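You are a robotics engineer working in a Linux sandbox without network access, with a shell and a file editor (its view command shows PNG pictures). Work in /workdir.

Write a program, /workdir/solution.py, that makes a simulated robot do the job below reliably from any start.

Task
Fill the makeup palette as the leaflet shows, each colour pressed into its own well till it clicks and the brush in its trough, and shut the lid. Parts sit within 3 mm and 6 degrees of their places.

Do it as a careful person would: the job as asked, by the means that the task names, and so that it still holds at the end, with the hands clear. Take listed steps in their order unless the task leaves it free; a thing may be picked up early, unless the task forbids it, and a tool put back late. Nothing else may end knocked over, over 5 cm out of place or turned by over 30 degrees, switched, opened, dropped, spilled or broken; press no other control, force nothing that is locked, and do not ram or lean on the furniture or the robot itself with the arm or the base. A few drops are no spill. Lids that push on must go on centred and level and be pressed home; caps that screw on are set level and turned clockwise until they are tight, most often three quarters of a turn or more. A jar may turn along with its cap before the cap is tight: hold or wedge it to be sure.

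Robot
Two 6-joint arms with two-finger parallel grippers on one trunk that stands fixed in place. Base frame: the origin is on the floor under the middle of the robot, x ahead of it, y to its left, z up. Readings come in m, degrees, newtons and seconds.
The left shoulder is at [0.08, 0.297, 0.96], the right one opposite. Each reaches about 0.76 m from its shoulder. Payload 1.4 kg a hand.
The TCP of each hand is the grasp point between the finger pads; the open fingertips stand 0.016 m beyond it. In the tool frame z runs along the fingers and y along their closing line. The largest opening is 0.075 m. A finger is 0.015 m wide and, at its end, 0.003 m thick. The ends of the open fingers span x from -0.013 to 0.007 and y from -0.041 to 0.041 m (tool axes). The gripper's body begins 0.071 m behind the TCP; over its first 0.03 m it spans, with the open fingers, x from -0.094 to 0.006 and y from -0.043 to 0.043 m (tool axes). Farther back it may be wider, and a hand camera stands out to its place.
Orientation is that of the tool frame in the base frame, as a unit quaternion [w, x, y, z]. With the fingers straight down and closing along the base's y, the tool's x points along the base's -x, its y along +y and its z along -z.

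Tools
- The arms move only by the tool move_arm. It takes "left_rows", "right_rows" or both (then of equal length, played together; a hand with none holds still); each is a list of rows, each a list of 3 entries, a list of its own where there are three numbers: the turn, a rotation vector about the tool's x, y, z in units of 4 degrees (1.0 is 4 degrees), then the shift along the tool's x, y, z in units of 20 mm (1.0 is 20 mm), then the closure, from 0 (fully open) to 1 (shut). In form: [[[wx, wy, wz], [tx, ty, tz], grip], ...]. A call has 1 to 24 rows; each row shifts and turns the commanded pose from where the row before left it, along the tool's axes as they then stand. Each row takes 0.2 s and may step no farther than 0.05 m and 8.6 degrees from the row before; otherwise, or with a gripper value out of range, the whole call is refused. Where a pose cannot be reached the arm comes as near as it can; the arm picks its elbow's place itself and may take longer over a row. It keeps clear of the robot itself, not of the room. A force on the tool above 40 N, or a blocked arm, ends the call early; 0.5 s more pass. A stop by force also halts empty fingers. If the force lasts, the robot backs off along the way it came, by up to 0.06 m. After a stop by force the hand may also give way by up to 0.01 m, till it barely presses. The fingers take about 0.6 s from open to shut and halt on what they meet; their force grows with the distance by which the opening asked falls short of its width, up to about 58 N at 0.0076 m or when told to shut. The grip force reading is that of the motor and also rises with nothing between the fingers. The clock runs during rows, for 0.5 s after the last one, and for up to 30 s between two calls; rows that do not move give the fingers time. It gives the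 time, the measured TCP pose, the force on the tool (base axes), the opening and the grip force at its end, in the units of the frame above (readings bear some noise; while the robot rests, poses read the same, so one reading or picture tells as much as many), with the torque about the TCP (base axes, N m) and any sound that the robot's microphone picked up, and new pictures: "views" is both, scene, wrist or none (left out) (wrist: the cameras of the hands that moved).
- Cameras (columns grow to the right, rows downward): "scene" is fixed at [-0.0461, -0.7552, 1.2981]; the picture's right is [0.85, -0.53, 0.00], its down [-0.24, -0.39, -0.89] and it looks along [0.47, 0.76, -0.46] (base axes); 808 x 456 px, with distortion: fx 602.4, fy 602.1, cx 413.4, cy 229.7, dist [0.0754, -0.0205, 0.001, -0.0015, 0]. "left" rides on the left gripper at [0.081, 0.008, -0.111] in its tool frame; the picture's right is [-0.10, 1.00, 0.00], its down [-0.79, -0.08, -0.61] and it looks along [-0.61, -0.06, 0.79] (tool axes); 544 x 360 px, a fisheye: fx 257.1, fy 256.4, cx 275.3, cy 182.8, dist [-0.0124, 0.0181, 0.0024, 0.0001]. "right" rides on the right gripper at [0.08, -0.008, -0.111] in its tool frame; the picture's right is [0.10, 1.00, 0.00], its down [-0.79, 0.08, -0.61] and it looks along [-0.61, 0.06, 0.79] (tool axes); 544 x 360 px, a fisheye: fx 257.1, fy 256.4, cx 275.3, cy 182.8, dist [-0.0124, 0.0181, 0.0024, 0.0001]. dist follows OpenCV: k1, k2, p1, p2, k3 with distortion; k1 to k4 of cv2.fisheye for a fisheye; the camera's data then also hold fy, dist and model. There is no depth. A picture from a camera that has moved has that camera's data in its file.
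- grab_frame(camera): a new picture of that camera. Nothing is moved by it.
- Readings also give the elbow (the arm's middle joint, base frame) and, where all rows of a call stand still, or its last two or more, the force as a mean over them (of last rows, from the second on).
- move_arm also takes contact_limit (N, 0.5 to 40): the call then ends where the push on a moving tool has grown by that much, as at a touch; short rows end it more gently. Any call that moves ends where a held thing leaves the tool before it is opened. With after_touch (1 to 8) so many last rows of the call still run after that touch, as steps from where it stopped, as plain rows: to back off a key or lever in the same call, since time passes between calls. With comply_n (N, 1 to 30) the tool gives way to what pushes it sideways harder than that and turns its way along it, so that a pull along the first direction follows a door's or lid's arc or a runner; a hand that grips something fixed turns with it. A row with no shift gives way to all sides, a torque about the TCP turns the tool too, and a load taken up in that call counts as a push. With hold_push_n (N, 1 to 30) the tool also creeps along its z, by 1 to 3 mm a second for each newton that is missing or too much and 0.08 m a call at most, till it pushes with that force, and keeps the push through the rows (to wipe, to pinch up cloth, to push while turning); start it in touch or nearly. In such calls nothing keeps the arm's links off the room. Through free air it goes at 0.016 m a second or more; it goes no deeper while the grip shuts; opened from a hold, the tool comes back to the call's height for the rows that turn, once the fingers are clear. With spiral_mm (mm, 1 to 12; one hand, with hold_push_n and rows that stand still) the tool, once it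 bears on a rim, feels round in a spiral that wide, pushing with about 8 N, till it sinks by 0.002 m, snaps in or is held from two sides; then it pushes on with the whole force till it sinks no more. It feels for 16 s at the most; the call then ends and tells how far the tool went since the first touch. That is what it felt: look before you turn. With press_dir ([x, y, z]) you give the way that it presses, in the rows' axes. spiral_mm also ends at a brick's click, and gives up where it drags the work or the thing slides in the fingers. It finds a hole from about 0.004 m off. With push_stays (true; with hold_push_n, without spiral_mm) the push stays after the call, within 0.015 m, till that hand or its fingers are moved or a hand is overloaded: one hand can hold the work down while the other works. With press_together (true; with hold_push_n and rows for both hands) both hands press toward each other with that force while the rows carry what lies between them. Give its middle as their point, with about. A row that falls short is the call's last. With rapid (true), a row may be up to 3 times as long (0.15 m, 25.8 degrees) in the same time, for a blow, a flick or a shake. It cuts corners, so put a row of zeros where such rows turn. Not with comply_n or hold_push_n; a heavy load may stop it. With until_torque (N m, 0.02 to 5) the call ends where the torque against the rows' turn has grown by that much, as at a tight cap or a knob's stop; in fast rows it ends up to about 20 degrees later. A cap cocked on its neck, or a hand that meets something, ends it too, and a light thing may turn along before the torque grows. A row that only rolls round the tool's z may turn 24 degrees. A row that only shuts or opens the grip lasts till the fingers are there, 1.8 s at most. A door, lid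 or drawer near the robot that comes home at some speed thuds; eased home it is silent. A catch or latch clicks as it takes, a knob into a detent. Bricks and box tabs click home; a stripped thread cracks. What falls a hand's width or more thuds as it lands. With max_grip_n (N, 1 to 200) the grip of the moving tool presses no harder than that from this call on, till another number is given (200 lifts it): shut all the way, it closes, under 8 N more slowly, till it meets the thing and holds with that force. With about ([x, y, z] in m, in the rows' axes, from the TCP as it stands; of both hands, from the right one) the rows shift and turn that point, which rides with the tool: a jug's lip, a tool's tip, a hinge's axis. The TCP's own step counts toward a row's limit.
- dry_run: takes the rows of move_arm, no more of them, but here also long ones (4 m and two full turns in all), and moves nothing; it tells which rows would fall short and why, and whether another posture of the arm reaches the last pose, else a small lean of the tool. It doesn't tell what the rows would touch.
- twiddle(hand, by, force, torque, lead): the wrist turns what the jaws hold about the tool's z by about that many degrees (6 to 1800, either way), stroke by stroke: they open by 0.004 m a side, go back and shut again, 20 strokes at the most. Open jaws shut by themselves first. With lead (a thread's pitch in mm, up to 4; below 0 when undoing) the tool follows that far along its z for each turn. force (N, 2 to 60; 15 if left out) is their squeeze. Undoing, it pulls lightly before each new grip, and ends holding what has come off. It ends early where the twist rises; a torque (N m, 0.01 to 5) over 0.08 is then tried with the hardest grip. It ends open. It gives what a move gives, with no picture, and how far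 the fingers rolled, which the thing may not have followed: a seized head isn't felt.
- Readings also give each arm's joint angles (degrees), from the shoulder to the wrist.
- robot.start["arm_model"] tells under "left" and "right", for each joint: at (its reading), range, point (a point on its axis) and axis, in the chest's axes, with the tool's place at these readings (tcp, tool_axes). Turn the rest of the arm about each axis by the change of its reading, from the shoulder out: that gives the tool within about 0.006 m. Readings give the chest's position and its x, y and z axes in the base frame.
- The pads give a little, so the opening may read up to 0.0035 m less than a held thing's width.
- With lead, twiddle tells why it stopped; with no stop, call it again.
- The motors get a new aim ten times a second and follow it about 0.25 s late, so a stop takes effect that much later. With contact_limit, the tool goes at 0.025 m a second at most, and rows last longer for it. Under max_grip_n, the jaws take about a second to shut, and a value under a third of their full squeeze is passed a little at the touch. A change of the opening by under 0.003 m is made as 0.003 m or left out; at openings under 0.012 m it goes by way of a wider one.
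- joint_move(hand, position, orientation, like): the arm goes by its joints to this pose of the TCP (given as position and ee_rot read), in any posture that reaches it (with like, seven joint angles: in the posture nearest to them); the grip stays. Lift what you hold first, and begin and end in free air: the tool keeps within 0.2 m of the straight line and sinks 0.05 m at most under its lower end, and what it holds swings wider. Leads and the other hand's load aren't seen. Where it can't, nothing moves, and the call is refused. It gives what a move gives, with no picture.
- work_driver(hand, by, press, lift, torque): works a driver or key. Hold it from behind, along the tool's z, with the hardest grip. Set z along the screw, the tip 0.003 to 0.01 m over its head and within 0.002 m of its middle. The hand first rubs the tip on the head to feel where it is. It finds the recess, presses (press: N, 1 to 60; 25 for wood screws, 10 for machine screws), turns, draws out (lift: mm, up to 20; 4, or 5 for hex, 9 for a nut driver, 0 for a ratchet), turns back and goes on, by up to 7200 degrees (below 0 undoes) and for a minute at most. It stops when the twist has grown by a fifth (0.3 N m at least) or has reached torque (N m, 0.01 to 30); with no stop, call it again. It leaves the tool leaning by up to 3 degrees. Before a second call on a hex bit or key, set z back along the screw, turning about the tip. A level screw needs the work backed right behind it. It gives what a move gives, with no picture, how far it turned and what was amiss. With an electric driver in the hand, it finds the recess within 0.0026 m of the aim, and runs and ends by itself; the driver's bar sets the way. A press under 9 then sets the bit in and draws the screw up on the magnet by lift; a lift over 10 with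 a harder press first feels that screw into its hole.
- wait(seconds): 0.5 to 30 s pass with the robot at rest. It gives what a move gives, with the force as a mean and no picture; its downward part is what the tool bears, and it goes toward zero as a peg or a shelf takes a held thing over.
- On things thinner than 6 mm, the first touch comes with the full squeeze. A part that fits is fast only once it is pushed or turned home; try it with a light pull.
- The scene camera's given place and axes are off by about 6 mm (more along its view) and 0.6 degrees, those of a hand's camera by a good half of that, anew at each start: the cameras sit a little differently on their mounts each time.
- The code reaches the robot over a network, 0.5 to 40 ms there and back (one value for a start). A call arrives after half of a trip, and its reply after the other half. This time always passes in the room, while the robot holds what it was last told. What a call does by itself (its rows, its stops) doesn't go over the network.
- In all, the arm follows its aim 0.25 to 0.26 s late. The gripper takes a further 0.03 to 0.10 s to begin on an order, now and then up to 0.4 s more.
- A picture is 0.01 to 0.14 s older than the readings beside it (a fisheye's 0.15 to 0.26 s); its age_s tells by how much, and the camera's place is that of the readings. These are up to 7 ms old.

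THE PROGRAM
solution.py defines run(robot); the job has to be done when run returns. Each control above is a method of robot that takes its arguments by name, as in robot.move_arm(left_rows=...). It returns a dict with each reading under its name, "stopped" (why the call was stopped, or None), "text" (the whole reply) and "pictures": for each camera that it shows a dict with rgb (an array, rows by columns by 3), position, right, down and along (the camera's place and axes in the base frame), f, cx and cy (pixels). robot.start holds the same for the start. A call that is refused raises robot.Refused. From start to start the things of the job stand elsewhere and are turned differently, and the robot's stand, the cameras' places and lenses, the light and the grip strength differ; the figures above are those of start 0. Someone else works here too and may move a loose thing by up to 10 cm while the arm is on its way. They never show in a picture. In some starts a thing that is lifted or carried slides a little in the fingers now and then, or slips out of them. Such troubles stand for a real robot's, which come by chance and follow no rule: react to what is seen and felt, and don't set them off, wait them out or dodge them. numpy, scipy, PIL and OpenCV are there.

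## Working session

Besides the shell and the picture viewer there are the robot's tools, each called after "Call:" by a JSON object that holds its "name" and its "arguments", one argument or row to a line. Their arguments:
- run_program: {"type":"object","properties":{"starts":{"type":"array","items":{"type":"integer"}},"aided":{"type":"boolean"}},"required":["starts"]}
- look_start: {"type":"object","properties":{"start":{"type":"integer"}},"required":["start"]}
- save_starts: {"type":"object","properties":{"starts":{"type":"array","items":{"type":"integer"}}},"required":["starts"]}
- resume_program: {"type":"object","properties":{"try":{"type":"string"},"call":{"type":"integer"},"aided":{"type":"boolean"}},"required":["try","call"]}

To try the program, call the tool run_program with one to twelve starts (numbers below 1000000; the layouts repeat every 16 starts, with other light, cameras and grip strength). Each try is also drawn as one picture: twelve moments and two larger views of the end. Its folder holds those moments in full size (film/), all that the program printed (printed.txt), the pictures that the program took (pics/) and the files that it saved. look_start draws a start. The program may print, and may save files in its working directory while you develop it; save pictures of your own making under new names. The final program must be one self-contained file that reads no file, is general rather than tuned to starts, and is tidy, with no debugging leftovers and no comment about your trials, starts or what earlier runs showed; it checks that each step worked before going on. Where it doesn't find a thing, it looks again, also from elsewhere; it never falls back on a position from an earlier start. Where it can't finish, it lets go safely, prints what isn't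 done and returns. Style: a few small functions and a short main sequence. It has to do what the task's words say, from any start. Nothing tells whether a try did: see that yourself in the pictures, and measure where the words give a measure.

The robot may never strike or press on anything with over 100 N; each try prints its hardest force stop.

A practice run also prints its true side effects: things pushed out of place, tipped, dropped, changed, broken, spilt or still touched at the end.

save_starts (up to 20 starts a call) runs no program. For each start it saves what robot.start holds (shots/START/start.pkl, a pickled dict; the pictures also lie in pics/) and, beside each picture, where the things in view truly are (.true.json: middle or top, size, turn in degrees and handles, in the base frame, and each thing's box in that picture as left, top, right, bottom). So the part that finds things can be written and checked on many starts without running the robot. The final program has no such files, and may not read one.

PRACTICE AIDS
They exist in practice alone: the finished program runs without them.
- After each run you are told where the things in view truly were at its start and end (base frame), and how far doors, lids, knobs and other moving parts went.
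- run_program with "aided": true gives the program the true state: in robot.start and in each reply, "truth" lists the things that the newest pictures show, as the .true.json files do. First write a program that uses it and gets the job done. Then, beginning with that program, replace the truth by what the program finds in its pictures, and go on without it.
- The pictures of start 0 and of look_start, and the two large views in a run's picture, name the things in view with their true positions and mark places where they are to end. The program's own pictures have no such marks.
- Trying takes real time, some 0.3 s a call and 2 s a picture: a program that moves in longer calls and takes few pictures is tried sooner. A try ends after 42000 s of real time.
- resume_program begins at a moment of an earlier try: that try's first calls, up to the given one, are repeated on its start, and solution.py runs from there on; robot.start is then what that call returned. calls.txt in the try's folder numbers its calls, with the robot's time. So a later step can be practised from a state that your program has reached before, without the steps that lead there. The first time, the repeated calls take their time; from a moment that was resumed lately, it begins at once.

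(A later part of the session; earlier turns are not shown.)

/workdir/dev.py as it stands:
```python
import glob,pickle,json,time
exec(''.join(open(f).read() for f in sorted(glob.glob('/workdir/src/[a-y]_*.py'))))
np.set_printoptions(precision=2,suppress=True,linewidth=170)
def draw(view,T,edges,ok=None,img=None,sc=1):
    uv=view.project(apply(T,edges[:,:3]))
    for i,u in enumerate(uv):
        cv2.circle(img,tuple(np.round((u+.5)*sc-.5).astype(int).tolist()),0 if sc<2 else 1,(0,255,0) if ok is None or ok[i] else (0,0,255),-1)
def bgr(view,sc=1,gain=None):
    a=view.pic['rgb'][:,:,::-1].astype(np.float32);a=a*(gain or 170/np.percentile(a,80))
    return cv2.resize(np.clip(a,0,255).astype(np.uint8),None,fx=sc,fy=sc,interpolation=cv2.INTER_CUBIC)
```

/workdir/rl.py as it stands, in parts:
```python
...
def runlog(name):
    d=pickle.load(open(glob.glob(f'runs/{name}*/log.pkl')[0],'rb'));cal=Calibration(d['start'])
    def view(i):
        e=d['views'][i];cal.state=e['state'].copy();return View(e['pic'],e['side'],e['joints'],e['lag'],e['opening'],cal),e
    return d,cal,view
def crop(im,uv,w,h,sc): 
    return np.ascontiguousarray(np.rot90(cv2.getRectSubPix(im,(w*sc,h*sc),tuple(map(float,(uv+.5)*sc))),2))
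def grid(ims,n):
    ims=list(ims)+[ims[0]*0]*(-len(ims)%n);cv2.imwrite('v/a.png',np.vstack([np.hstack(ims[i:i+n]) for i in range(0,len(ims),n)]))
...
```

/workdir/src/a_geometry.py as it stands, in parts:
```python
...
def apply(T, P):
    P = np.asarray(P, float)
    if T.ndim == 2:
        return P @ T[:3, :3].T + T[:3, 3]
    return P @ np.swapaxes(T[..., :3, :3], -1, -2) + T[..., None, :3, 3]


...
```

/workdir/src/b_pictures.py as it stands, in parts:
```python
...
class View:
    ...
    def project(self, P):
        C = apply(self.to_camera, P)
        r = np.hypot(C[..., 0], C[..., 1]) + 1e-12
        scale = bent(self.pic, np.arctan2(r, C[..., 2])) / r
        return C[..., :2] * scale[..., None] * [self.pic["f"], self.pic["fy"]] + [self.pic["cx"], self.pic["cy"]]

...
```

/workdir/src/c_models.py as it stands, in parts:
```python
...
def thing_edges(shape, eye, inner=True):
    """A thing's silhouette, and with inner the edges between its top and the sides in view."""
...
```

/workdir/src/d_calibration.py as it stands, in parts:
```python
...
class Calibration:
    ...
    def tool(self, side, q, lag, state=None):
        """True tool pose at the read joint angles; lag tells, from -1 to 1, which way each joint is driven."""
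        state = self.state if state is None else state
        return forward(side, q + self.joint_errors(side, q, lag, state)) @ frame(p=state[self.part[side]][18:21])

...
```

```bash
cd /workdir && cat src/m_*.py src/n_*.py src/z_*.py; cat rl.py ed.py build.sh
```

```text
# ---------------------------------------------------------------- taking and leaving things

HELD_OPENING = {"square": 0.0272, "round": 0.0286, "brush": 0.012}


def holds(arm, shape):
    return abs(arm.opening - HELD_OPENING[shape]) < 0.003


def squared(shape, pose):
    """A thing's pose in the tool frame once the fingers have drawn it to their middle and square to their pads."""
    up, y = unit(pose[:3, 2] * [1, 0, 1]), np.array([0, -1 if shape == "brush" and pose[1, 1] < 0 else 1, 0])
    return frame(np.c_[np.cross(y, up), y, up], apply(pose, (0, 0, HEIGHT / 2)) * [1, 0, 1]) @ shift(z=-HEIGHT / 2)


def pick_up(scene, arm, thing, grip):
    """Take a thing off the table with the tool at grip in its frame."""
    arm.grip(SPAN[thing.shape])
    planned = thing.pose @ grip
    travel(scene, arm, backed(planned))
    thing.lost = thing not in notice(look(scene, arm), scene, *around(thing.pose, 0.17))
    goal = thing.pose @ grip
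    if thing.lost or np.linalg.norm(between(planned, goal) * [1, 1, 1, 0.07, 0.07, 0.07]) > 0.025:
        raise Trouble("the thing has moved")
    arm.settle(backed(goal, 0.02), 0.004, 2)
    arm.touch(shift(z=-GRIP_HEIGHT) @ goal)
    if apply(arm.pose, arm.fingertips)[:, 2].min() > TABLE + 0.009:
        raise Trouble("a finger has landed on something")
    arm.feel(arm.fingertips, TABLE)
    error = apply(arm.pose, arm.fingertips)[:, 2].min() - TABLE
    view = arm.look()
    fit = fit_thing(view, view.open, thing.shape, thing.pose, reaches=(10, 7, 5, 3, 2))
    if fit.quality > 0.6:
        thing.move_to(levelled(fit.pose))
    thing.pose = shift(z=error) @ levelled(thing.pose)
    if abs(arm.settle(thing.pose @ grip, (0.003, 0.003, 0.0013), 7)[2]) > 0.0025:
        raise Trouble("the fingers are at the wrong height")
    held = inv(arm.pose) @ thing.pose
    arm.grip(0, max_grip_n=30)
    if not holds(arm, thing.shape):
        arm.grip(SPAN[thing.shape])
        raise Trouble("the grip has missed")
    arm.load, arm.held = thing, squared(thing.shape, held)
    arm.slide(backed(arm.pose, 0.03), 0.01)


def let_go(arm):
    """Ease off, open just enough and draw the fingers up."""
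    arm.slide(arm.pose)
    arm.load.pose, arm.load = arm.pose @ arm.held, None
    arm.grip(arm.opening + 0.012)
    arm.lift(0.025)


def put_down(scene, arm, spot):
    thing = arm.load
    travel(scene, arm, backed(spot @ inv(arm.held), 0.035))
    check_load(look(scene, arm), arm)
    arm.touch(spot @ inv(arm.held))
    arm.feel(apply(arm.held, corners(thing.shape)), TABLE)
    let_go(arm)
    thing.pose = levelled(thing.pose)


def put_by(scene, arm):
    """Leave the load on the nearest free spot that it can be taken from again."""
    spots = np.array(free_spots(scene, arm.load, [scene.palette]))[:, None] @ TURNS[arm.load.shape]
    G = spots @ inv(arm.held)
    cost = worst(scene, arm.side, [G, backed(G)], SPAN[arm.load.shape], scene.obstacles(arm.side, scene.palette))
    put_down(scene, arm, spots[np.unravel_index((cost + 3 * gap(G, arm.pose)).argmin(), cost.shape)])


def relay(scene, thing, spot, carry):
    _, side, taking, leaving, tilt = carry
    arm, grip = take_arm(scene, side), GRIPS[thing.shape][taking] @ HOLDS[tilt]
    pick_up(scene, arm, thing, grip)
    put_down(scene, arm, spot if thing.shape == "brush" else spot @ TURNS[thing.shape][leaving])


# ---------------------------------------------------------------- filling a well

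def feel_rim(arm, well):
    """Rest the load on the well's rim; gives the height at which its underside is then thought to be."""
    aside = shift(y=0.007) if arm.load.shape == "brush" else shift(-0.008)
    arm.touch(well @ aside @ inv(arm.held))
    arm.feel(arm.held[None, :3, 3], TABLE + PALETTE_TOP)
    height = (arm.pose @ arm.held)[2, 3]
    arm.lift(0.012)
    return height


def ease_in(arm, well, way):
    """Dip a corner in, slide it into the well's corner and lay the load level; tells whether it has sunk in."""
    def at(back, lean, depth):
        return shift(z=-depth) @ well @ tipped(arm.load.shape, way, back, lean) @ inv(arm.held)
    push, parts = well[:3, :3] @ unit(np.r_[way, 0.0]), np.linspace(0.2, 1, 5)
    arm.settle(at(1, 1, -0.008), 0.003, 2)
    depth = arm.touch(at(1, 1, 0.0035), 0.008, beyond=False) + 0.0035
    arm.follow([at(1 - 1.25 * f, 1, depth) for f in parts], np.outer(parts, 2.3 * push))
    arm.follow([at(0, 1 - f, depth) for f in parts] + [at(0, 0, depth)] * 2,
               [2 * push - f * UP for f in parts] + [-2.5 * UP] * 2, rest=1)
    for force in (4, 6):
        if (arm.pose @ arm.held)[2, 3] > well[2, 3] - 0.003 and arm.support < 6:
            arm.follow([at(0, 0, depth)], -force * UP, rest=1)
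    return (arm.pose @ arm.held)[2, 3] < well[2, 3] - 0.0025


def set_in(scene, arm, k):
    """Bring the load into well k and leave it there."""
    shape, tried = SHAPES[k], np.zeros(len(WAYS))
    for attempt in range(5):
        cost = well_costs(scene, arm.side, k, scene.palette, inv(arm.held)[None])[:1 if shape == "brush" else None, 0]
        if not np.isfinite(cost.min()):
            raise Trouble("the well can't be reached with this grip")
        if attempt == 0:
            turned = cost.min(1).argmin()
        way = (cost[turned] + tried).argmin()
        tried[way] += 1
        travel(scene, arm, backed(well_frame(scene.palette, k) @ TURNS[shape][turned] @ inv(arm.held), 0.035))
        view = look(scene, arm)
        check_load(view, arm)
        if not check_palette(view, scene, arm):
            raise Trouble("the palette has moved")
        rim = feel_rim(arm, well_frame(scene.palette, k) @ TURNS[shape][turned])
        sunk = ease_in(arm, levelled(well_frame(scene.palette, k), rim) @ TURNS[shape][turned], WAYS[way])
        scene.calibration.palette_moved(scene.palette, 0.0005)
        if sunk:
            return let_go(arm)
        arm.slide(arm.pose)
        arm.lift(0.025)
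    raise Trouble("the thing doesn't go into its well")


def press_home(scene, arm, k):
    """Press a pan that lies in its well till it snaps in."""
    top = apply(well_frame(scene.palette, k), (0, 0, WELL_FLOOR + HEIGHT - PALETTE_TOP))
    _, pose = plan_press(scene, arm.side, top, arm.pose)
    arm.grip(0)
    travel(scene, arm, backed(pose, 0.02))
    arm.settle(backed(pose, 0.01), 0.003, 2)
    arm.touch(pose)
    clicked = arm.press("snap")
    arm.lift(0.03)
    return clicked


def fill(scene, k, carry):
    _, side, taking, _, tilt = carry
    arm, thing = take_arm(scene, side), scene.things[k]
    pick_up(scene, arm, thing, GRIPS[thing.shape][taking] @ HOLDS[tilt])
    arm.heard = ""
    set_in(scene, arm, k)
    thing.seated = True
    if not press_home(scene, arm, k) and thing.shape != "brush":
        raise Trouble("no click")


# ---------------------------------------------------------------- the palette and its lid

def drag(scene, arm, palettes, rib):
    """Pinch a rib of the palette and draw the palette through the poses."""
    arm.grip(0.043)
    travel(scene, arm, backed(scene.palette @ rib))
    if not check_palette(look(scene, arm), scene, arm):
        raise Trouble("the palette has moved")
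    arm.settle(backed(scene.palette @ rib, 0.015), 0.003)
    arm.touch(scene.palette @ rib)
    arm.grip(0, max_grip_n=40)
    pinched, hand = 0.013 < arm.opening < 0.022, inv(scene.palette) @ arm.pose
    try:
        if not pinched:
            raise Trouble("the rib is not between the fingers")
        path = [blend(palettes[0], palettes[-1], f) @ hand for f in np.linspace(0, 1, 15)[1:]]
        pull = unit(path[-1][:3, 3] - path[0][:3, 3]) * 5
        arm.follow(path, pull)
        arm.settle(path[-1], (0.008, 0.008, 1), 3)
        arm.slide(arm.pose)
    finally:
        scene.calibration.palette_moved(levelled(arm.pose @ inv(hand)), 0.02)
        arm.grip(0.04)
        arm.lift(0.05)
    if not check_palette(look(scene, arm), scene, arm):
        raise Trouble("the palette has moved")


def shut_lid(scene):
    cost, side, first, spot = plan_closing(scene, scene.palette)
    if not np.isfinite(cost):
        raise Trouble("the lid is out of reach")
    arm = take_arm(scene, side)
    arm.grip(0)
    travel(scene, arm, backed(first, 0.04))
    arm.settle(first, 0.005, 2)
    arm.heard, axes = "", frame(first[:3, :3])
    arm.follow([tip_at(apply(lid_frame(scene.palette, angle), spot), axes) for angle in np.arange(scene.lid - 0.1, 0.1, -0.08)])
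    scene.lid = rad(8)
    arm.lift(0.02)
    top = apply(lid_frame(scene.palette, 0), LID_SPOT)
    _, pose = plan_press(scene, side, top, arm.pose)
    travel(scene, arm, backed(pose, 0.05))
    arm.touch(pose)
    clicked = arm.press("click")
    arm.lift(0.04)
    if not clicked:
        raise Trouble("the lid has not clicked")
    scene.lid = 0


# ---------------------------------------------------------------- the job

def make_room(scene):
    """Drag the palette to a better place, if there is one; tells whether it did."""
    plan = plan_drag(scene, scene.rng)
    if plan:
        palettes, side, rib, cleared = plan
        for k in cleared:
            _, spot, carry = plan_relay(scene, k, palettes, scene.rng)
            if spot is None:
                raise Trouble("there is no room for the palette")
            relay(scene, scene.things[k], spot, carry)
        drag(scene, take_arm(scene, side), palettes, rib)
    return bool(plan)


def work_toward(scene, k):
    """Put thing k into its well, or else do what has to come first."""
    thing = scene.things[k]
    if thing.lost:
        return find_again(scene, thing)
    if worth_dragging(scene, k) and make_room(scene):
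        return
    taking, setting = grip_costs(scene, thing, thing.pose, scene.palette), setting_costs(scene, k, scene.palette)
    carry = match(thing.shape, taking, setting)
    if carry[0] > taking.min() + setting.min() + 0.8:
        cost, *plan = plan_relay(scene, k, [scene.palette], scene.rng)
        if cost < carry[0]:
            return relay(scene, thing, *plan)
    if not np.isfinite(carry[0]):
        raise Trouble("a thing or its well is out of reach")
    fill(scene, k, carry)


def recover(scene, trouble):
    """Get the hands free and empty, and make sure of the palette."""
    for arm in scene.arms.values():
        if arm.load and not holds(arm, arm.load.shape):
            arm.load.pose, arm.load.lost, arm.load = levelled(arm.pose @ arm.held), True, None
        if arm.adrift or arm.pose[2, 3] < TABLE + 0.05:
            arm.lift(0.04)
            arm.find_command()
        if arm.load:
            put_by(scene, arm)
    if "palette" in str(trouble):
        find_palette(scene)


def run(robot):
    calibration = Calibration(robot.start)
    scene = Scene(calibration, {side: Arm(robot, side, calibration) for side in SIDES})
    survey(scene)
    for _ in range(60):
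        try:
            if scene.empty:
                work_toward(scene, scene.empty[0])
            elif scene.lid:
                shut_lid(scene)
            else:
                break
        except Trouble as trouble:
            print(trouble)
            recover(scene, trouble)
    for arm in scene.arms.values():
        park(scene, arm)


# ======== dev harness
import pickle, time, traceback, functools
np.set_printoptions(precision=1, suppress=True, linewidth=200)
LOG, TRACE, DEV = [], [], dict(depth=0, t=0, truth=[])
def tr(*a):
    line = "%6.1f %3d " % (DEV["t"], len(LOG)) + " " * DEV["depth"] + " ".join(("%.2f" % x if isinstance(x, (float, np.floating)) else str(x)) for x in a)
    with open("trace.txt", "a") as f: f.write(line + "\n")
class Spy:
    def __init__(s, r): s.r, s.start, s.Refused = r, r.start, r.Refused
    def __getattr__(s, n):
        def call(**k):
            o = getattr(s.r, n)(**k); DEV["t"] = o.get("t", DEV["t"])
            if o.get("pictures") and "truth" in o: DEV["truth"] = o["truth"]
            LOG.append(dict(name=n, kw=k, o={a: b for a, b in o.items() if a not in ("text", "pictures")}))
            if o.get("stopped") or o.get("heard"): tr("**", o.get("stopped"), o.get("heard"))
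            for key in o:
                if "out of reach" in key: tr("**", key, o[key])
            return o
        return call
def pp(P): return "(%.3f,%.3f,%.0f)" % (P[0, 3], P[1, 3], np.degrees(heading(P)))
def true_near(p, names=("pan", "brush")):
    T = [t for t in DEV["truth"] if any(n in t["name"] for n in names) and "yaw" in t]
    return min(T, key=lambda t: np.linalg.norm(np.array(t["centre"]) - p)) if T else None
def true_palette():
    t = true_near(np.zeros(3), ("makeup",))
    return t and lying(*t["centre"][:2], rad(t["yaw"]))
def spy(owner, name, before=None, after=None):
    f = owner[name] if isinstance(owner, dict) else getattr(owner, name)
    @functools.wraps(f)
    def g(*a, **k):
        if before: tr(name, *before(*a, **k))
        DEV["depth"] += bool(before); t0 = time.process_time()
        try: r = f(*a, **k)
        finally: DEV["depth"] -= bool(before)
        if after: tr(name, "->", *after(r, *a, **k), *(["cpu %.0f" % (time.process_time() - t0)] if time.process_time() - t0 > 3 else []))
        return r
    if isinstance(owner, dict): owner[name] = g
    else: setattr(owner, name, g)
VIEWS = []
def saw(v, arm):
    VIEWS.append(dict(pic=v.pic, side=v.side, joints=v.joints, lag=v.lag, opening=v.opening, state=arm.calibration.state.copy(), call=len(LOG), held=arm.held if arm.load else None, shape=arm.load and arm.load.shape, truth=DEV["truth"], tool=v.tool))
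    return ["#%d" % (len(VIEWS) - 1), arm.side]
def load_err(r, view, arm):
    T = view.tool @ arm.held; c = apply(T, (0, 0, .0065)); t = true_near(c); P = true_palette(); S = DEV["scene"]
    h = between(inv(hold(0)), arm.held)
    out = [r, "x,y,z", apply(inv(arm.held), PAD) * 1000, "tilt", np.degrees(np.arccos(T[2, 2]))]
    if t and P is not None: out += ["err vs palette", (apply(inv(S.palette), c) - apply(inv(P), t["centre"])) * 1000, "true tilt", t["tilt"]]
    return out
def pal_err(r, view, scene, arm):
    P = true_palette(); return [r, "surprise", scene.calibration.surprise] + ([] if P is None else [between(P, scene.palette)[[0, 1, 5]] * [1000, 1000, 57.3]])
def tilt_of(T): return "yaw %.0f tilt %.0f" % (np.degrees(heading(T @ DOWN)), np.degrees(np.arcsin(-T[2, 0])) * -1)
G_ = globals()
spy(Arm, "look", None, saw)
spy(Arm, "settle", None, lambda r, *a, **k: [r * 1000])
spy(Arm, "touch", None, lambda r, arm, goal, *a, **k: [r * 1000, "err", (arm.pose[:3, 3] - goal[:3, 3]) * 1000, "F", arm.support])
spy(Arm, "feel", None, lambda r, arm, *a: [r, arm.calibration.surprise])
spy(Arm, "press", None, lambda r, arm, *a: [r, "max F", max(e["o"][arm.side + "_contact_force"][2] for e in LOG[-4:])])
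spy(G_, "route", None, lambda r, scene, arm, goal: [arm.side, len(r), goal[:3, 3] * 1000, tilt_of(goal)])
spy(G_, "check_load", None, load_err)
spy(G_, "check_palette", None, pal_err)
spy(G_, "notice", None, lambda r, view, scene, *a: [[scene.things.index(t) for t in r]])
spy(G_, "pick_up", lambda scene, arm, thing, grip: [scene.things.index(thing), pp(thing.pose)], lambda r, scene, arm, thing, grip: [arm.opening * 1000, apply(inv(arm.held), PAD) * 1000])
spy(G_, "put_down", lambda scene, arm, spot: [pp(spot)])
spy(G_, "set_in", lambda scene, arm, k: [k])
spy(G_, "ease_in", lambda arm, well, way: [way], lambda r, arm, well, way: [r, between(well, arm.pose @ arm.held) * [1000, 1000, 1000, 57, 57, 57], "F", arm.support])
spy(G_, "press_home", lambda scene, arm, k: [k], lambda r, *a: [r])
spy(G_, "drag", lambda scene, arm, palettes, rib: [arm.side, pp(palettes[0]), pp(palettes[-1])], lambda r, scene, *a: [pp(scene.palette)])
spy(G_, "shut_lid", lambda scene: [])
spy(G_, "look_at", lambda *a, **k: [])
spy(G_, "tour", lambda *a, **k: [])
spy(G_, "find_things", lambda *a, **k: [], lambda r, *a: [pp(t.pose) for t in r])
spy(G_, "plan_drag", None, lambda r, *a: [r and (pp(r[0][-1]), r[1], r[3])])
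spy(G_, "plan_relay", None, lambda r, *a: [r[0]])
spy(G_, "fill", lambda scene, k, carry: [k, carry[0], carry[1], np.degrees(TILTS[carry[4]])])
spy(G_, "recover", lambda scene, t: ["!!", t])
spy(G_, "survey", lambda scene: DEV.update(scene=scene) or [])
_run = run
def run(robot):
    try: _run(Spy(robot))
    except Exception: tr(traceback.format_exc()); print(traceback.format_exc()[-600:])
    finally:
        pickle.dump(dict(start=robot.start, log=LOG, views=VIEWS), open("log.pkl", "wb")); S = DEV["scene"]
        print("END t", DEV["t"], "calls", len(LOG), "empty", S.empty, "lid", S.lid)
from dev import *
import sys
def runlog(name):
    d=pickle.load(open(glob.glob(f'runs/{name}*/log.pkl')[0],'rb'));cal=Calibration(d['start'])
    def view(i):
        e=d['views'][i];cal.state=e['state'].copy();return View(e['pic'],e['side'],e['joints'],e['lag'],e['opening'],cal),e
    return d,cal,view
def crop(im,uv,w,h,sc): 
    return np.ascontiguousarray(np.rot90(cv2.getRectSubPix(im,(w*sc,h*sc),tuple(map(float,(uv+.5)*sc))),2))
def grid(ims,n):
    ims=list(ims)+[ims[0]*0]*(-len(ims)%n);cv2.imwrite('v/a.png',np.vstack([np.hstack(ims[i:i+n]) for i in range(0,len(ims),n)]))
class FA: pass
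def sub(f,*pairs):
    f='/workdir/src/'+f+'.py';s=open(f).read()
    for a,b in pairs:
        assert s.count(a)==1,(f,a,s.count(a))
        s=s.replace(a,b)
    open(f,'w').write(s)
def cut(f,a,b,new):
    f='/workdir/src/'+f+'.py';s=open(f).read();i=s.index(a);j=s.index(b,i) if b else len(s);open(f,'w').write(s[:i]+new+s[j:])
#!/bin/bash
# usage: build.sh [dev]   (dev adds the logging harness)
cd /workdir; cat src/[a-y]_*.py ${1:+src/z_dev.py} > solution.py; python3 -m py_compile solution.py
```

```bash
cd /workdir && ls runs | tail -8; ls runs/020*; cat runs/020*/trace.txt | cut -c1-190; cat dev.py t1.py lay.py
```

```text
019_start39
019_start41
019_start42
019_start44
019_start45
019_start46
019_start47
020_start16
calls.txt
film
film.png
log.pkl
pics
printed.txt
solution.py
trace.txt
   0.0   0 survey
   3.7   2  tour
   4.5   3   route -> left 2 [252.7 265.4 980. ] yaw 0 tilt 6
   6.3   5   look -> #0 left
   6.3   5   route -> left 3 [432.3 274.6 980. ] yaw 0 tilt -12
   9.7   7   look -> #1 left
   9.7   7   route -> left 2 [446.2 253.4 980. ] yaw -50 tilt -15
  12.9   9   look -> #2 left
  12.9   9   route -> left 4 [414.5  77.2 980. ] yaw -25 tilt -12
  17.3  11   look -> #3 left
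  17.3  11   route -> left 3 [253.   61.8 980. ] yaw -20 tilt 3
  21.4  13   look -> #4 left
  21.4  13   route -> left 3 [ 240.  300. 1000.] yaw 0 tilt 0
  26.4  15   route -> right 2 [ 252.3 -266.5  980. ] yaw 0 tilt 6
  28.2  17   look -> #5 right
  28.2  17   route -> right 2 [ 444.2 -264.6  980. ] yaw 0 tilt -12
  31.2  19   look -> #6 right
  31.2  19   route -> right 2 [ 440. -244.  980.] yaw 50 tilt -15
  34.4  21   look -> #7 right
  34.4  21   route -> right 3 [417.3 -71.7 980. ] yaw 25 tilt -12
  38.9  23   look -> #8 right
  38.9  23   route -> right 3 [264.3 -64.2 980. ] yaw 20 tilt 3
  42.7  25   look -> #9 right
  42.7  25  find_things
  42.7  25  find_things -> (0.308,0.136,1) (0.358,-0.077,46) (0.366,0.196,73) (0.457,0.210,81) (0.334,0.387,-4) (0.449,0.315,20) (0.398,0.249,-4) (0.481,0.416,36) (0.403,-0.206,-1) (0.351,0.
  42.7  25 fill 0 0.18 left 26.00
  42.7  25  route -> right 4 [ 240. -300. 1000.] yaw 0 tilt 0
  56.4  26  pick_up 0 (0.308,0.136,1)
  57.3  27   route -> left 2 [308.  147.4 813.9] yaw -89 tilt -26
  61.7  29   look -> #10 left
  61.7  29   notice -> [0, 2]
  63.8  30   settle -> [ 0.7 -1.3  1.4]
  65.9  32   touch -> 1.00 err [-0.5  3.   2.6] F 9.90
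  65.9  32   feel -> True 1.79
  66.6  33   look -> #11 left
  67.4  34   settle -> [ 1.8 -2.9  0.3]
  70.3  36  pick_up -> 26.90 [-3.   0.  12.7]
  70.3  36  set_in 0
  70.3  36   route -> left 2 [498.9 104.9 810.7] yaw 1 tilt -26
  74.7  38   look -> #12 left
  74.7  38   check_load -> True x,y,z [-2.3  0.3 15.6] tilt 0.22 err vs palette [2.9 1.5 0.1] true tilt 0
  74.7  38   check_palette -> True surprise 2.65 [2.5 3.4 0.2]
  79.1  42   touch -> 7.00 err [-1.7 -2.7 -1.5] F 4.30
  79.1  42   feel -> True 0.89
  80.0  43   ease_in (-1, 1)
  81.4  44    settle -> [2.8 1.6 2.1]
  84.2  47    touch -> 4.00 err [-0.4 -2.2 -1.8] F 2.90
  87.9  49   ease_in -> True [ 0.3  1.5 -4.7 -0.6  0.   0.1] F 2.80
  90.7  52  press_home 0
  92.9  53   route -> left 2 [505.7 104.1 794.8] yaw 7 tilt -22
  95.2  55   settle -> [-1.5  0.3 -1.8]
  97.1  57   touch -> 1.00 err [ 0.4 -3.   3.6] F 4.70
  99.9  60   ** None snap
 101.4  61   press -> True max F 14.90
 102.7  62  press_home -> True
 102.7  62 fill 1 0.28 left 26.00
 102.7  62  pick_up 1 (0.358,-0.077,46)
 103.9  63   route -> left 2 [349.7 -69.4 813.9] yaw -44 tilt -26
 107.1  65   look -> #13 left
 107.1  65   notice -> [1, 12]
 109.1  66   settle -> [2.1 1.1 0.1]
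 111.4  68   touch -> 1.00 err [-2.1 -2.   5. ] F 4.10
 111.4  68   feel -> True 14.50
 112.1  69   look -> #14 left
 113.9  71   settle -> [-1.   0.3 -0.5]
 116.5  73  pick_up -> 27.00 [ 0.8  0.  13.5]
 116.5  73  set_in 1
 116.5  73   route -> left 3 [505.   57.3 811.6] yaw 1 tilt -25
 120.0  75   look -> #15 left
 120.0  75   check_load -> True x,y,z [ 4.   0.1 15.1] tilt 0.28 err vs palette [-0.5 -1.5 -1.7] true tilt 0
 120.0  75   check_palette -> True surprise 4.77 [ 4.6  4.6 -0.5]
 125.3  80   touch -> 10.00 err [ 1.  -1.4 -1.3] F 5.30
 125.3  80   feel -> True 1.06
 126.2  81   ease_in (-1, 1)
 127.6  82    settle -> [1.6 1.7 2.4]
 130.4  85    touch -> 4.00 err [-0.6 -2.7 -2.2] F 4.30
 134.1  87   ease_in -> True [-0.4  2.8 -5.8 -0.2  0.   0.1] F 2.70
 136.9  90  press_home 1
 139.1  91   route -> left 2 [506.7  57.6 794.8] yaw 2 tilt -22
 141.0  93   settle -> [-0.3 -1.5 -1.3]
 142.8  95   touch -> 1.00 err [-0.9 -2.5  2.8] F 3.20
 146.6  99   ** None snap
 147.9 100   press -> True max F 18.60
 149.4 101  press_home -> True
 149.4 101 fill 2 0.23 left 26.00
 149.4 101  pick_up 2 (0.368,0.191,72)
 150.4 102   route -> left 2 [356.7 195.1 813.9] yaw -18 tilt -26
 154.2 104   look -> #16 left
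 154.2 104   notice -> [2, 5, 6, 9]
 156.2 105   settle -> [ 1.5 -1.7  2. ]
 158.5 107   touch -> 1.00 err [-1.4  1.5  0.1] F 4.60
 158.5 107   feel -> True 0.00
 159.3 108   look -> #17 left
 160.0 109   settle -> [ 2.4 -2.   0.1]
 162.7 111  pick_up -> 26.90 [-3.   0.  12.9]
 162.7 111  set_in 2
 162.7 111   route -> left 2 [501.7  11.4 811. ] yaw 1 tilt -26
 166.8 113   look -> #18 left
 166.8 113   check_load -> True x,y,z [ 3.5 -0.1 14.1] tilt 0.56 err vs palette [-2.4 -3.4  0.7] true tilt 1
 166.8 113   check_palette -> True surprise 5.16 [ 3.8  4.8 -0. ]
 169.5 115   touch -> 1.00 err [-0.7 -4.2  3.3] F 3.50
 169.5 115   feel -> True 7.67
 170.5 116   ease_in (-1, 1)
 171.8 117    settle -> [2.8 0.9 2.9]
 173.5 119    touch -> 1.00 err [-3.3 -0.  -2. ] F 2.40
 177.2 121   ease_in -> True [-3.5  2.5 -5.7 -0.3  0.7 -0. ] F 1.40
 180.0 124  press_home 2
 182.2 125   route -> left 2 [507.3  12.8 794.8] yaw -2 tilt -22
 184.3 127   settle -> [ 2.2  2.8 -1.6]
 186.2 129   touch -> 1.00 err [-3.1 -2.3  2.9] F 2.70
 189.9 133   ** None snap
 191.3 134   press -> True max F 19.40
 192.4 135  press_home -> True
 192.4 135 fill 3 0.33 left 26.00
 192.4 135  pick_up 3 (0.457,0.210,81)
 193.4 136   route -> left 2 [445.4 211.6 813.9] yaw -9 tilt -26
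 197.0 138   look -> #19 left
 197.0 138   notice -> [3, 5, 6]
 198.9 139   settle -> [ 2.3 -1.8  1.6]
 201.2 141   touch -> 1.00 err [-2.5  1.2 -1. ] F 4.10
 201.2 141   feel -> True 0.84
 201.9 142   look -> #20 left
 204.4 145   settle -> [ 2.6 -0.6  1.3]
 207.3 147  pick_up -> 27.20 [-2.6  0.  11.7]
 207.3 147  set_in 3
 207.3 147   route -> left 3 [502.8 -33.7 809.8] yaw 2 tilt -26
 211.4 149   look -> #21 left
 211.4 149   check_load -> True x,y,z [-3.4  0.4 14.8] tilt 1.77 err vs palette [-2.   1.3 -2.1] true tilt 1
 211.4 149   check_palette -> True surprise 4.28 [4.1 5.1 0.2]
 216.1 153   touch -> 7.00 err [-1.6 -2.4 -2.6] F 4.70
 216.1 153   feel -> True 4.95
 217.0 154   ease_in (-1, 1)
 219.4 156    settle -> [ 2.9 -1.5  3.4]
 221.1 158    touch -> 1.00 err [-1.3  1.1 -1.5] F 1.60
 224.8 160   ease_in -> True [-0.6  2.3 -3.4 -0.   0.4 -0.1] F 1.50
 227.6 163  press_home 3
 229.8 164   route -> left 2 [504.4 -31.2 793.8] yaw -6 tilt -32
 233.2 167   settle -> [ 0.9 -3.2  2.9]
 236.3 170   touch -> 4.00 err [ 1.1 -3.5  4.5] F 2.80
 240.1 174   ** None snap
 241.4 175   press -> True max F 20.60
 242.7 176  press_home -> True
 242.7 176 fill 4 0.00 left 12.00
 242.7 176  pick_up 4 (0.334,0.387,-4)
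 244.1 177   route -> left 2 [329.4 387.8 814. ] yaw -4 tilt -12
 249.3 179   look -> #22 left
 249.3 179   notice -> [4, 6]
 251.4 180   settle -> [ 3.  -2.2  0.7]
 254.6 183   touch -> 4.00 err [-1.1  1.5  0.3] F 6.90
 254.6 183   feel -> True 0.06
 255.4 184   look -> #23 left
 256.9 186   settle -> [-2.5 -1.1 -1. ]
 259.8 188  pick_up -> 26.90 [ 2.4  0.  13.1]
 259.8 188  set_in 4
 259.8 188   route -> left 2 [463.6 103.9 812. ] yaw 2 tilt -12
 263.9 190   look -> #24 left
 263.9 190   check_load -> True x,y,z [ 6.5  0.1 10.7] tilt 7.23 err vs palette [-4.7 -4.3  2.6] true tilt 1
 263.9 190   check_palette -> True surprise 11.23 [5.4 6.2 0.1]
 266.8 192   touch -> 1.00 err [-1.2 -2.3  4.4] F 3.30
 266.8 192   feel -> True 13.95
 267.7 193   ease_in (-1, 1)
 269.1 194    settle -> [0.9 2.2 1.6]
 271.9 197    touch -> 4.00 err [-0.3 -2.4 -2.7] F 3.00
 275.6 199   ease_in -> True [-3.8  3.3 -5.6 -0.2  1.   0.2] F 1.60
 278.4 202  press_home 4
 280.4 203   route -> left 2 [464.7 103.  795.2] yaw 4 tilt -12
 282.6 205   settle -> [-0.7  0.9 -1.8]
 285.5 208   touch -> 4.00 err [ 0.2 -1.9  1.7] F 4.60
 289.4 212   ** None snap
 290.8 213   press -> True max F 18.80
 292.1 214  press_home -> True
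 292.1 214 fill 5 0.00 left 12.00
 292.1 214  pick_up 5 (0.455,0.314,21)
 293.1 215   route -> left 2 [450.7 312.4 814. ] yaw 21 tilt -12
 296.4 217   look -> #25 left
 296.4 217   notice -> [5, 6, 7]
 298.3 218   settle -> [ 0.6  0.7 -0.1]
 301.3 221   touch -> 4.00 err [-1.1  2.  -1.5] F 4.30
 301.3 221   feel -> True 2.23
 302.1 222   look -> #26 left
 307.7 229   settle -> [ 1.9  0.1 -0.8]
 310.4 231  pick_up -> 27.00 [-1.9  0.  12.8]
 310.4 231  set_in 5
 310.4 231   route -> left 2 [462.3  57.4 811.8] yaw 2 tilt -11
 313.9 233   look -> #27 left
 313.9 233   check_load -> True x,y,z [-8.   1.2 13.5] tilt 12.19 err vs palette [-0.7  3.  -1.4] true tilt 1
 313.9 233   check_palette -> True surprise 13.81 [ 6.4  6.6 -0.1]
 316.5 235   touch -> 1.00 err [-2.4  1.1  3.8] F 5.60
 316.5 235   feel -> True 12.21
 317.4 236   ease_in (-1, 1)
 319.5 238    settle -> [ 2.4 -1.   1.1]
 321.4 240    touch -> 1.00 err [ 0.  -0.2 -0.2] F 3.00
 327.0 244   ease_in -> True [ 4.5  1.5 -6.9 -0.2 -0.5  0.5] F 5.60
 329.6 247  press_home 5
 331.8 248   route -> left 2 [459.4  58.1 794.8] yaw -1 tilt -22
 334.4 251   settle -> [ 0.6 -0.6  0.8]
 336.3 253   touch -> 1.00 err [0.2 0.7 3.1] F 2.80
 340.2 257   ** None snap
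 341.7 258   press -> True max F 19.40
 343.1 259  press_home -> True
 343.1 259 fill 6 0.01 left 12.00
 343.1 259  pick_up 6 (0.402,0.249,-5)
 344.3 260   route -> left 2 [397.9 249.5 814. ] yaw -5 tilt -12
 347.4 262   look -> #28 left
 347.4 262   notice -> [6, 7]
 349.3 263   settle -> [ 2.5 -1.2  1.4]
 352.5 266   touch -> 4.00 err [-0.9  1.7 -0.6] F 4.00
 352.5 266   feel -> True 0.36
 353.3 267   look -> #29 left
 354.8 269   settle -> [ 0.  -1.8 -0.1]
 357.7 271  pick_up -> 26.90 [-0.2  0.  12.2]
 357.7 271  set_in 6
 357.7 271   route -> left 2 [463.1  12.  811.1] yaw 2 tilt -11
 361.4 273   look -> #30 left
 361.4 273   check_load -> True x,y,z [-5.4  1.5 12. ] tilt 10.21 err vs palette [-1.2  4.1  0.8] true tilt 1
 361.4 273   check_palette -> True surprise 3.80 [5.2 6.5 0. ]
 364.1 275   touch -> 1.00 err [-1.3  3.   4.3] F 5.40
 364.1 275   feel -> True 16.27
 365.0 276   ease_in (-1, 1)
 366.4 277    settle -> [ 2.9 -0.1  1.4]
 369.2 280    touch -> 4.00 err [-0.7 -1.3  0.6] F 4.50
 372.9 282   ease_in -> True [ 4.5  0.1 -3.9 -0.9 -0.8  0.3] F 2.00
 375.5 285  press_home 6
 377.7 286   route -> left 2 [464.   13.2 795.2] yaw -5 tilt -12
 381.2 289   settle -> [ 4.7 -1.3  3.5]
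 383.1 291   touch -> 1.00 err [-4.4  0.2  2.1] F 3.70
 386.8 295   ** None snap
 388.4 296   press -> True max F 18.40
 389.7 297  press_home -> True
 389.7 297 fill 7 0.06 left 19.00
 389.7 297  pick_up 7 (0.483,0.412,36)
 390.9 298   route -> left 3 [477.  407.  814.1] yaw 36 tilt -19
 395.9 300   look -> #31 left
 395.9 300   notice -> [7]
 397.8 301   settle -> [ 1.2  1.7 -0.3]
 401.9 305   touch -> 7.00 err [-2.   1.3 -1.2] F 4.30
 401.9 305   feel -> True 1.48
 402.7 306   look -> #32 left
 403.7 307   settle -> [1.2 2.  0.7]
 406.8 309  pick_up -> 27.20 [-2.2  0.  11.9]
 406.8 309  set_in 7
 406.8 309   route -> left 3 [458.9 -33.1 810.6] yaw 2 tilt -19
 412.3 311   look -> #33 left
 412.3 311   check_load -> True x,y,z [-5.1 -0.1 19.2] tilt 29.75 err vs palette [-3.3 13.1 -1.3] true tilt 1
 412.3 311   check_palette -> True surprise 3.47 [5.4 6.3 0.1]
 421.1 314   touch -> 4.00 err [-45.5  29.8  -3.8] F 1.50
 421.1 314   feel -> True 9.06
 422.3 315   ease_in (-1, 1)
 425.5 317    settle -> [ 1.   0.9 -3.3]
 428.1 320    touch -> 4.00 err [-2.5 -0.5 -3.8] F 1.30
 432.8 323   ease_in -> False [-33.3  28.9  -1.5  -2.5  -3.1   0.6] F 6.80
 434.6 325 recover !! the well can't be reached with this grip
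 434.6 325  put_down (0.340,0.100,0)
 434.6 325 Traceback (most recent call last):
  File "solution.py", line 1826, in run
    work_toward(scene, scene.empty[0])
    ~~~~~~~~~~~^^^^^^^^^^^^^^^^^^^^^^^
  File "solution.py", line 1802, in work_toward
    fill(scene, k, carry)
    ~~~~^^^^^^^^^^^^^^^^^
  File "solution.py", line 1870, in g
    try: r = f(*a, **k)
             ~^^^^^^^^^
  File "solution.py", line 1714, in fill
    set_in(scene, arm, k)
    ~~~~~~^^^^^^^^^^^^^^^
  File "solution.py", line 1870, in g
    try: r = f(*a, **k)
             ~^^^^^^^^^
  File "solution.py", line 1676, in set_in
    raise Trouble("the well can't be reached with this grip")
<run_path>.Trouble: the well can't be reached with this grip

During handling of the above exception, another exception occurred:

Traceback (most recent call last):
  File "solution.py", line 1916, in run
    try: _run(Spy(robot))
         ~~~~^^^^^^^^^^^^
  File "solution.py", line 1833, in run
    recover(scene, trouble)
    ~~~~~~~^^^^^^^^^^^^^^^^
  File "solution.py", line 1870, in g
    try: r = f(*a, **k)
             ~^^^^^^^^^
  File "solution.py", line 1814, in recover
    put_by(scene, arm)
    ~~~~~~^^^^^^^^^^^^
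  File "solution.py", line 1632, in put_by
    put_down(scene, arm, spots[np.unravel_index((cost + 3 * gap(G, arm.pose)).argmin(), cost.shape)])
    ~~~~~~~~^^^^^^^^^^^^^^^^^^^^^^^^^^^^^^^^^^^^^^^^^^^^^^^^^^^^^^^^^^^^^^^^^^^^^^^^^^^^^^^^^^^^^^^^^
  File "solution.py", line 1870, in g
    try: r = f(*a, **k)
             ~^^^^^^^^^
  File "solution.py", line 1619, in put_down
    travel(scene, arm, backed(spot @ inv(arm.held), 0.035))
    ~~~~~~^^^^^^^^^^^^^^^^^^^^^^^^^^^^^^^^^^^^^^^^^^^^^^^^^
  File "solution.py", line 1422, in travel
    stations, poses = route(scene, arm, goal), []
                      ~~~~~^^^^^^^^^^^^^^^^^^
  File "solution.py", line 1870, in g
    try: r = f(*a, **k)
             ~^^^^^^^^^
  File "solution.py", line 1414, in route
    raise Trouble("no clear way")
<run_path>.Trouble: no clear way

import glob,pickle,json,time
exec(''.join(open(f).read() for f in sorted(glob.glob('/workdir/src/[a-y]_*.py'))))
np.set_printoptions(precision=2,suppress=True,linewidth=170)
def draw(view,T,edges,ok=None,img=None,sc=1):
    uv=view.project(apply(T,edges[:,:3]))
    for i,u in enumerate(uv):
        cv2.circle(img,tuple(np.round((u+.5)*sc-.5).astype(int).tolist()),0 if sc<2 else 1,(0,255,0) if ok is None or ok[i] else (0,0,255),-1)
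def bgr(view,sc=1,gain=None):
    a=view.pic['rgb'][:,:,::-1].astype(np.float32);a=a*(gain or 170/np.percentile(a,80))
    return cv2.resize(np.clip(a,0,255).astype(np.uint8),None,fx=sc,fy=sc,interpolation=cv2.INTER_CUBIC)
from lay import *
import sys
class Cal:
    def __init__(s,P): s.P=P
    def palette(s): return s.P
    def joints(s,side,T): return inverse(side,T)
LEAF={3:(.64,.33),5:(.80,.3),6:(.72,.33),7:(.78,.2),8:(.72,.33),12:(.7,.35),14:(.76,.25)}
def world(n,rng):
    sq=[];ro=[];br=[];leaf=None
    for t in truth(n):
        if 'yaw' not in t: continue
        T=lying(*t['centre'][:2],rad(t['yaw']))
        if t['name']=='makeup palette': P=T
        elif 'leaflet' in t['name']: leaf=standing(*apply(T,(0,-.0965,0))[:2],heading(T))
        else: {'eye':sq,'blu':ro,'pal':br}[t['name'][:3]].append(T)
    S=Scene(Cal(P),{});S.leaflet=leaf if leaf is not None else standing(LEAF[n][0]-.09,LEAF[n][1],rad(-90))
    L=[sq[i] for i in rng.permutation(8)]+[ro[i] for i in rng.permutation(4)]+br
    S.things=[Thing(s,T,None) for s,T in zip(SHAPES,L)];S.map_ground();return S
def pp(P): return '(%.2f,%.2f,%.0f)'%(P[0,3],P[1,3],np.degrees(heading(P)))
if __name__=='__main__':
  for n in map(int,sys.argv[1:]):
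    rng=np.random.default_rng(n);S=world(n,rng);out=[];t0=time.time()
    for k,th in enumerate(S.things):
        for it in range(7):
            tk,st=grip_costs(S,th,th.pose,S.palette),setting_costs(S,k,S.palette);d=match(th.shape,tk,st)
            if it<4 and worth_dragging(S,k) and (pl:=plan_drag(S,rng)):
                for j in pl[3]:
                    r=plan_relay(S,j,pl[0],rng);out.append('c%d:%.1f'%(j,r[0]))
                    if r[1] is not None: S.things[j].pose=r[1]
                S.calibration.P=pl[0][-1];out.append('DRAG'+pl[1][0]+pp(S.palette));continue
            if d[0]>tk.min()+st.min()+.8:
                r=plan_relay(S,k,[S.palette],rng)
                if r[0]<d[0]: th.pose=r[1];out.append('r');continue
            out.append('%s%d:%.1f'%(d[1][0].upper(),np.degrees(TILTS[d[4]]).round(),d[0]));break
        else: out.append('STUCK')
        th.seated=True
    c=plan_closing(S,S.palette)
    print(n,*out,'lid %.1f'%c[0],'%.0fs'%(time.time()-t0),flush=True)
from dev import *
def truth(n):
    T={}
    for f in sorted(glob.glob(f'shots/{n}/pics/*.true.json')):
        for t in json.load(open(f))['things']: T[(t['name'],tuple(t['centre']))]=t
    return list(T.values())
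if __name__=='__main__':
  ims=[]
  for n in range(16):
    im=np.full((270,400,3),255,np.uint8);px=lambda P:np.round(np.c_[200-np.array(P)[...,1].ravel()*340,290-np.array(P)[...,0].ravel()*340]).astype(np.int32)
    for s in (.3,-.3):
        for r in (.49,.6): cv2.circle(im,tuple(px([.06,s])[0].tolist()),int(r*340),(200,200,200))
    cv2.line(im,*map(tuple,px([[.164,.42],[.164,-.42]]).tolist()),(0,0,0))
    c=0
    for t in truth(n):
        if 'yaw' not in t: continue
        T=lying(*t['centre'][:2],rad(t['yaw']));h=np.array(t['size'])/2
        R=lambda x0,x1,y0,y1:px(apply(T,[[x0,y0,0],[x1,y0,0],[x1,y1,0],[x0,y1,0]]))
        cv2.polylines(im,[R(-h[0],h[0],-h[1],h[1])],True,(0,0,255) if 'blush' in t['name'] else (0,0,0))
        c+='pan' in t['name'] or 'brush' in t['name']
        if t['name']=='makeup palette': cv2.polylines(im,[R(-.12,.12,.075,.15)],True,(255,0,0))
    cv2.putText(im,f'{n} ({c})',(3,262),0,.5,(0,0,0));ims.append(im)
  cv2.imwrite('v/a.png',np.vstack([np.hstack(ims[i:i+4]) for i in range(0,16,4)]))
```

```bash
cd /workdir && cat > t2.py <<'E'
from rl import *
d,cal,view=runlog('020')
ims=[]
for i in (12,15,18,21,24,27,30,33):
    v,e=view(i);sc=3
    im=bgr(v,sc);T=v.tool@e['held']
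    ed=thing_edges(e['shape'],apply(inv(T),v.eye))
    draw(v,T,ed,None,im,sc)
    ims.append(crop(im,v.project(apply(T,(0,0,.0065))),110,100,sc))
grid(ims,4)
E
OMP_NUM_THREADS=1 python3 t2.py; grep -i -A3 "side eff\|pushed" runs/015*/printed.txt | head
```

```text
(no output)
```

View /workdir/v/a.png

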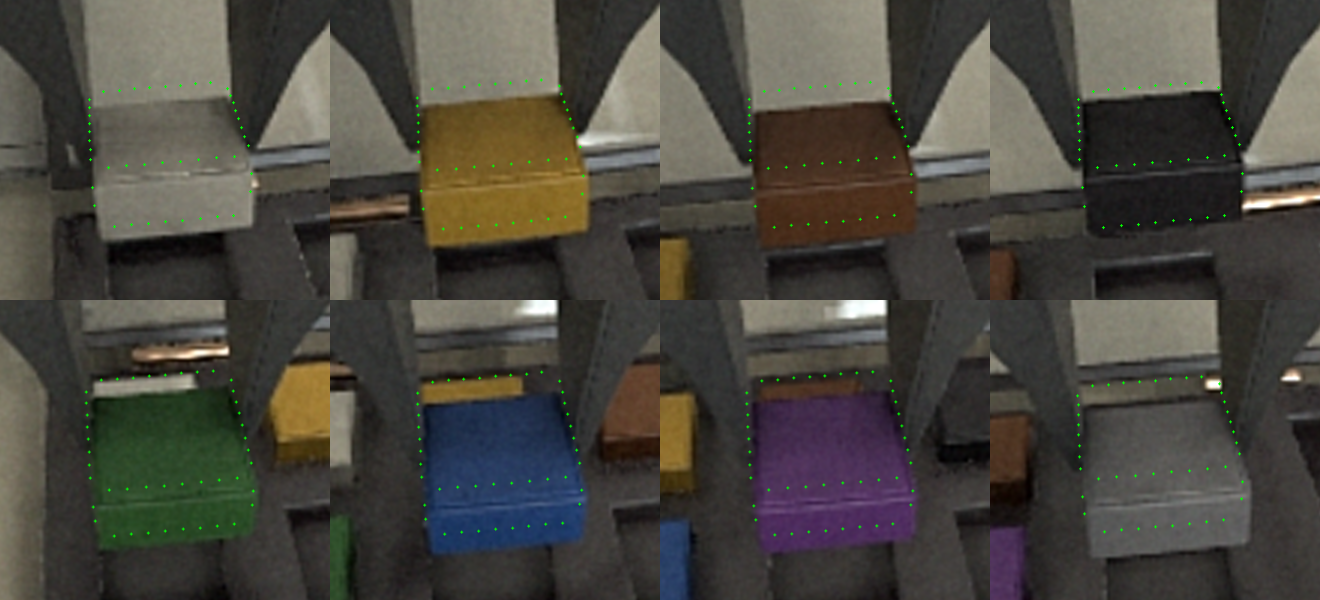

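```bash
cd /workdir && cat > t2.py <<'E'
from rl import *
d,cal,view=runlog('020')
ims=[]
for i in (14,15,23,24):
    v,e=view(i);sc=7
    im=bgr(v,sc,None)
    im=np.clip(im.astype(np.float32)*1.5,0,255).astype(np.uint8)
    ims.append(crop(im,v.project(apply(v.tool,(0.003,0,.012))),90,75,sc))
grid(ims,2)
E
OMP_NUM_THREADS=1 python3 t2.py; ls runs | cut -c1-3 | uniq -c | tr '\n' ' '; ls old
```

```text
      1 002       1 003       8 004       1 005       1 006       1 007       1 008       1 009       1 010       1 011       1 012       1 013       1 014       1 015       1 016       1 017       1 018       8 019       1 020 collect.py
exp.py
old_core.py
old_vis.py
z_exp.py
z_exp2.py
z_exp3.py
z_help.py
z_probe.py
zz_exp8.txt
```

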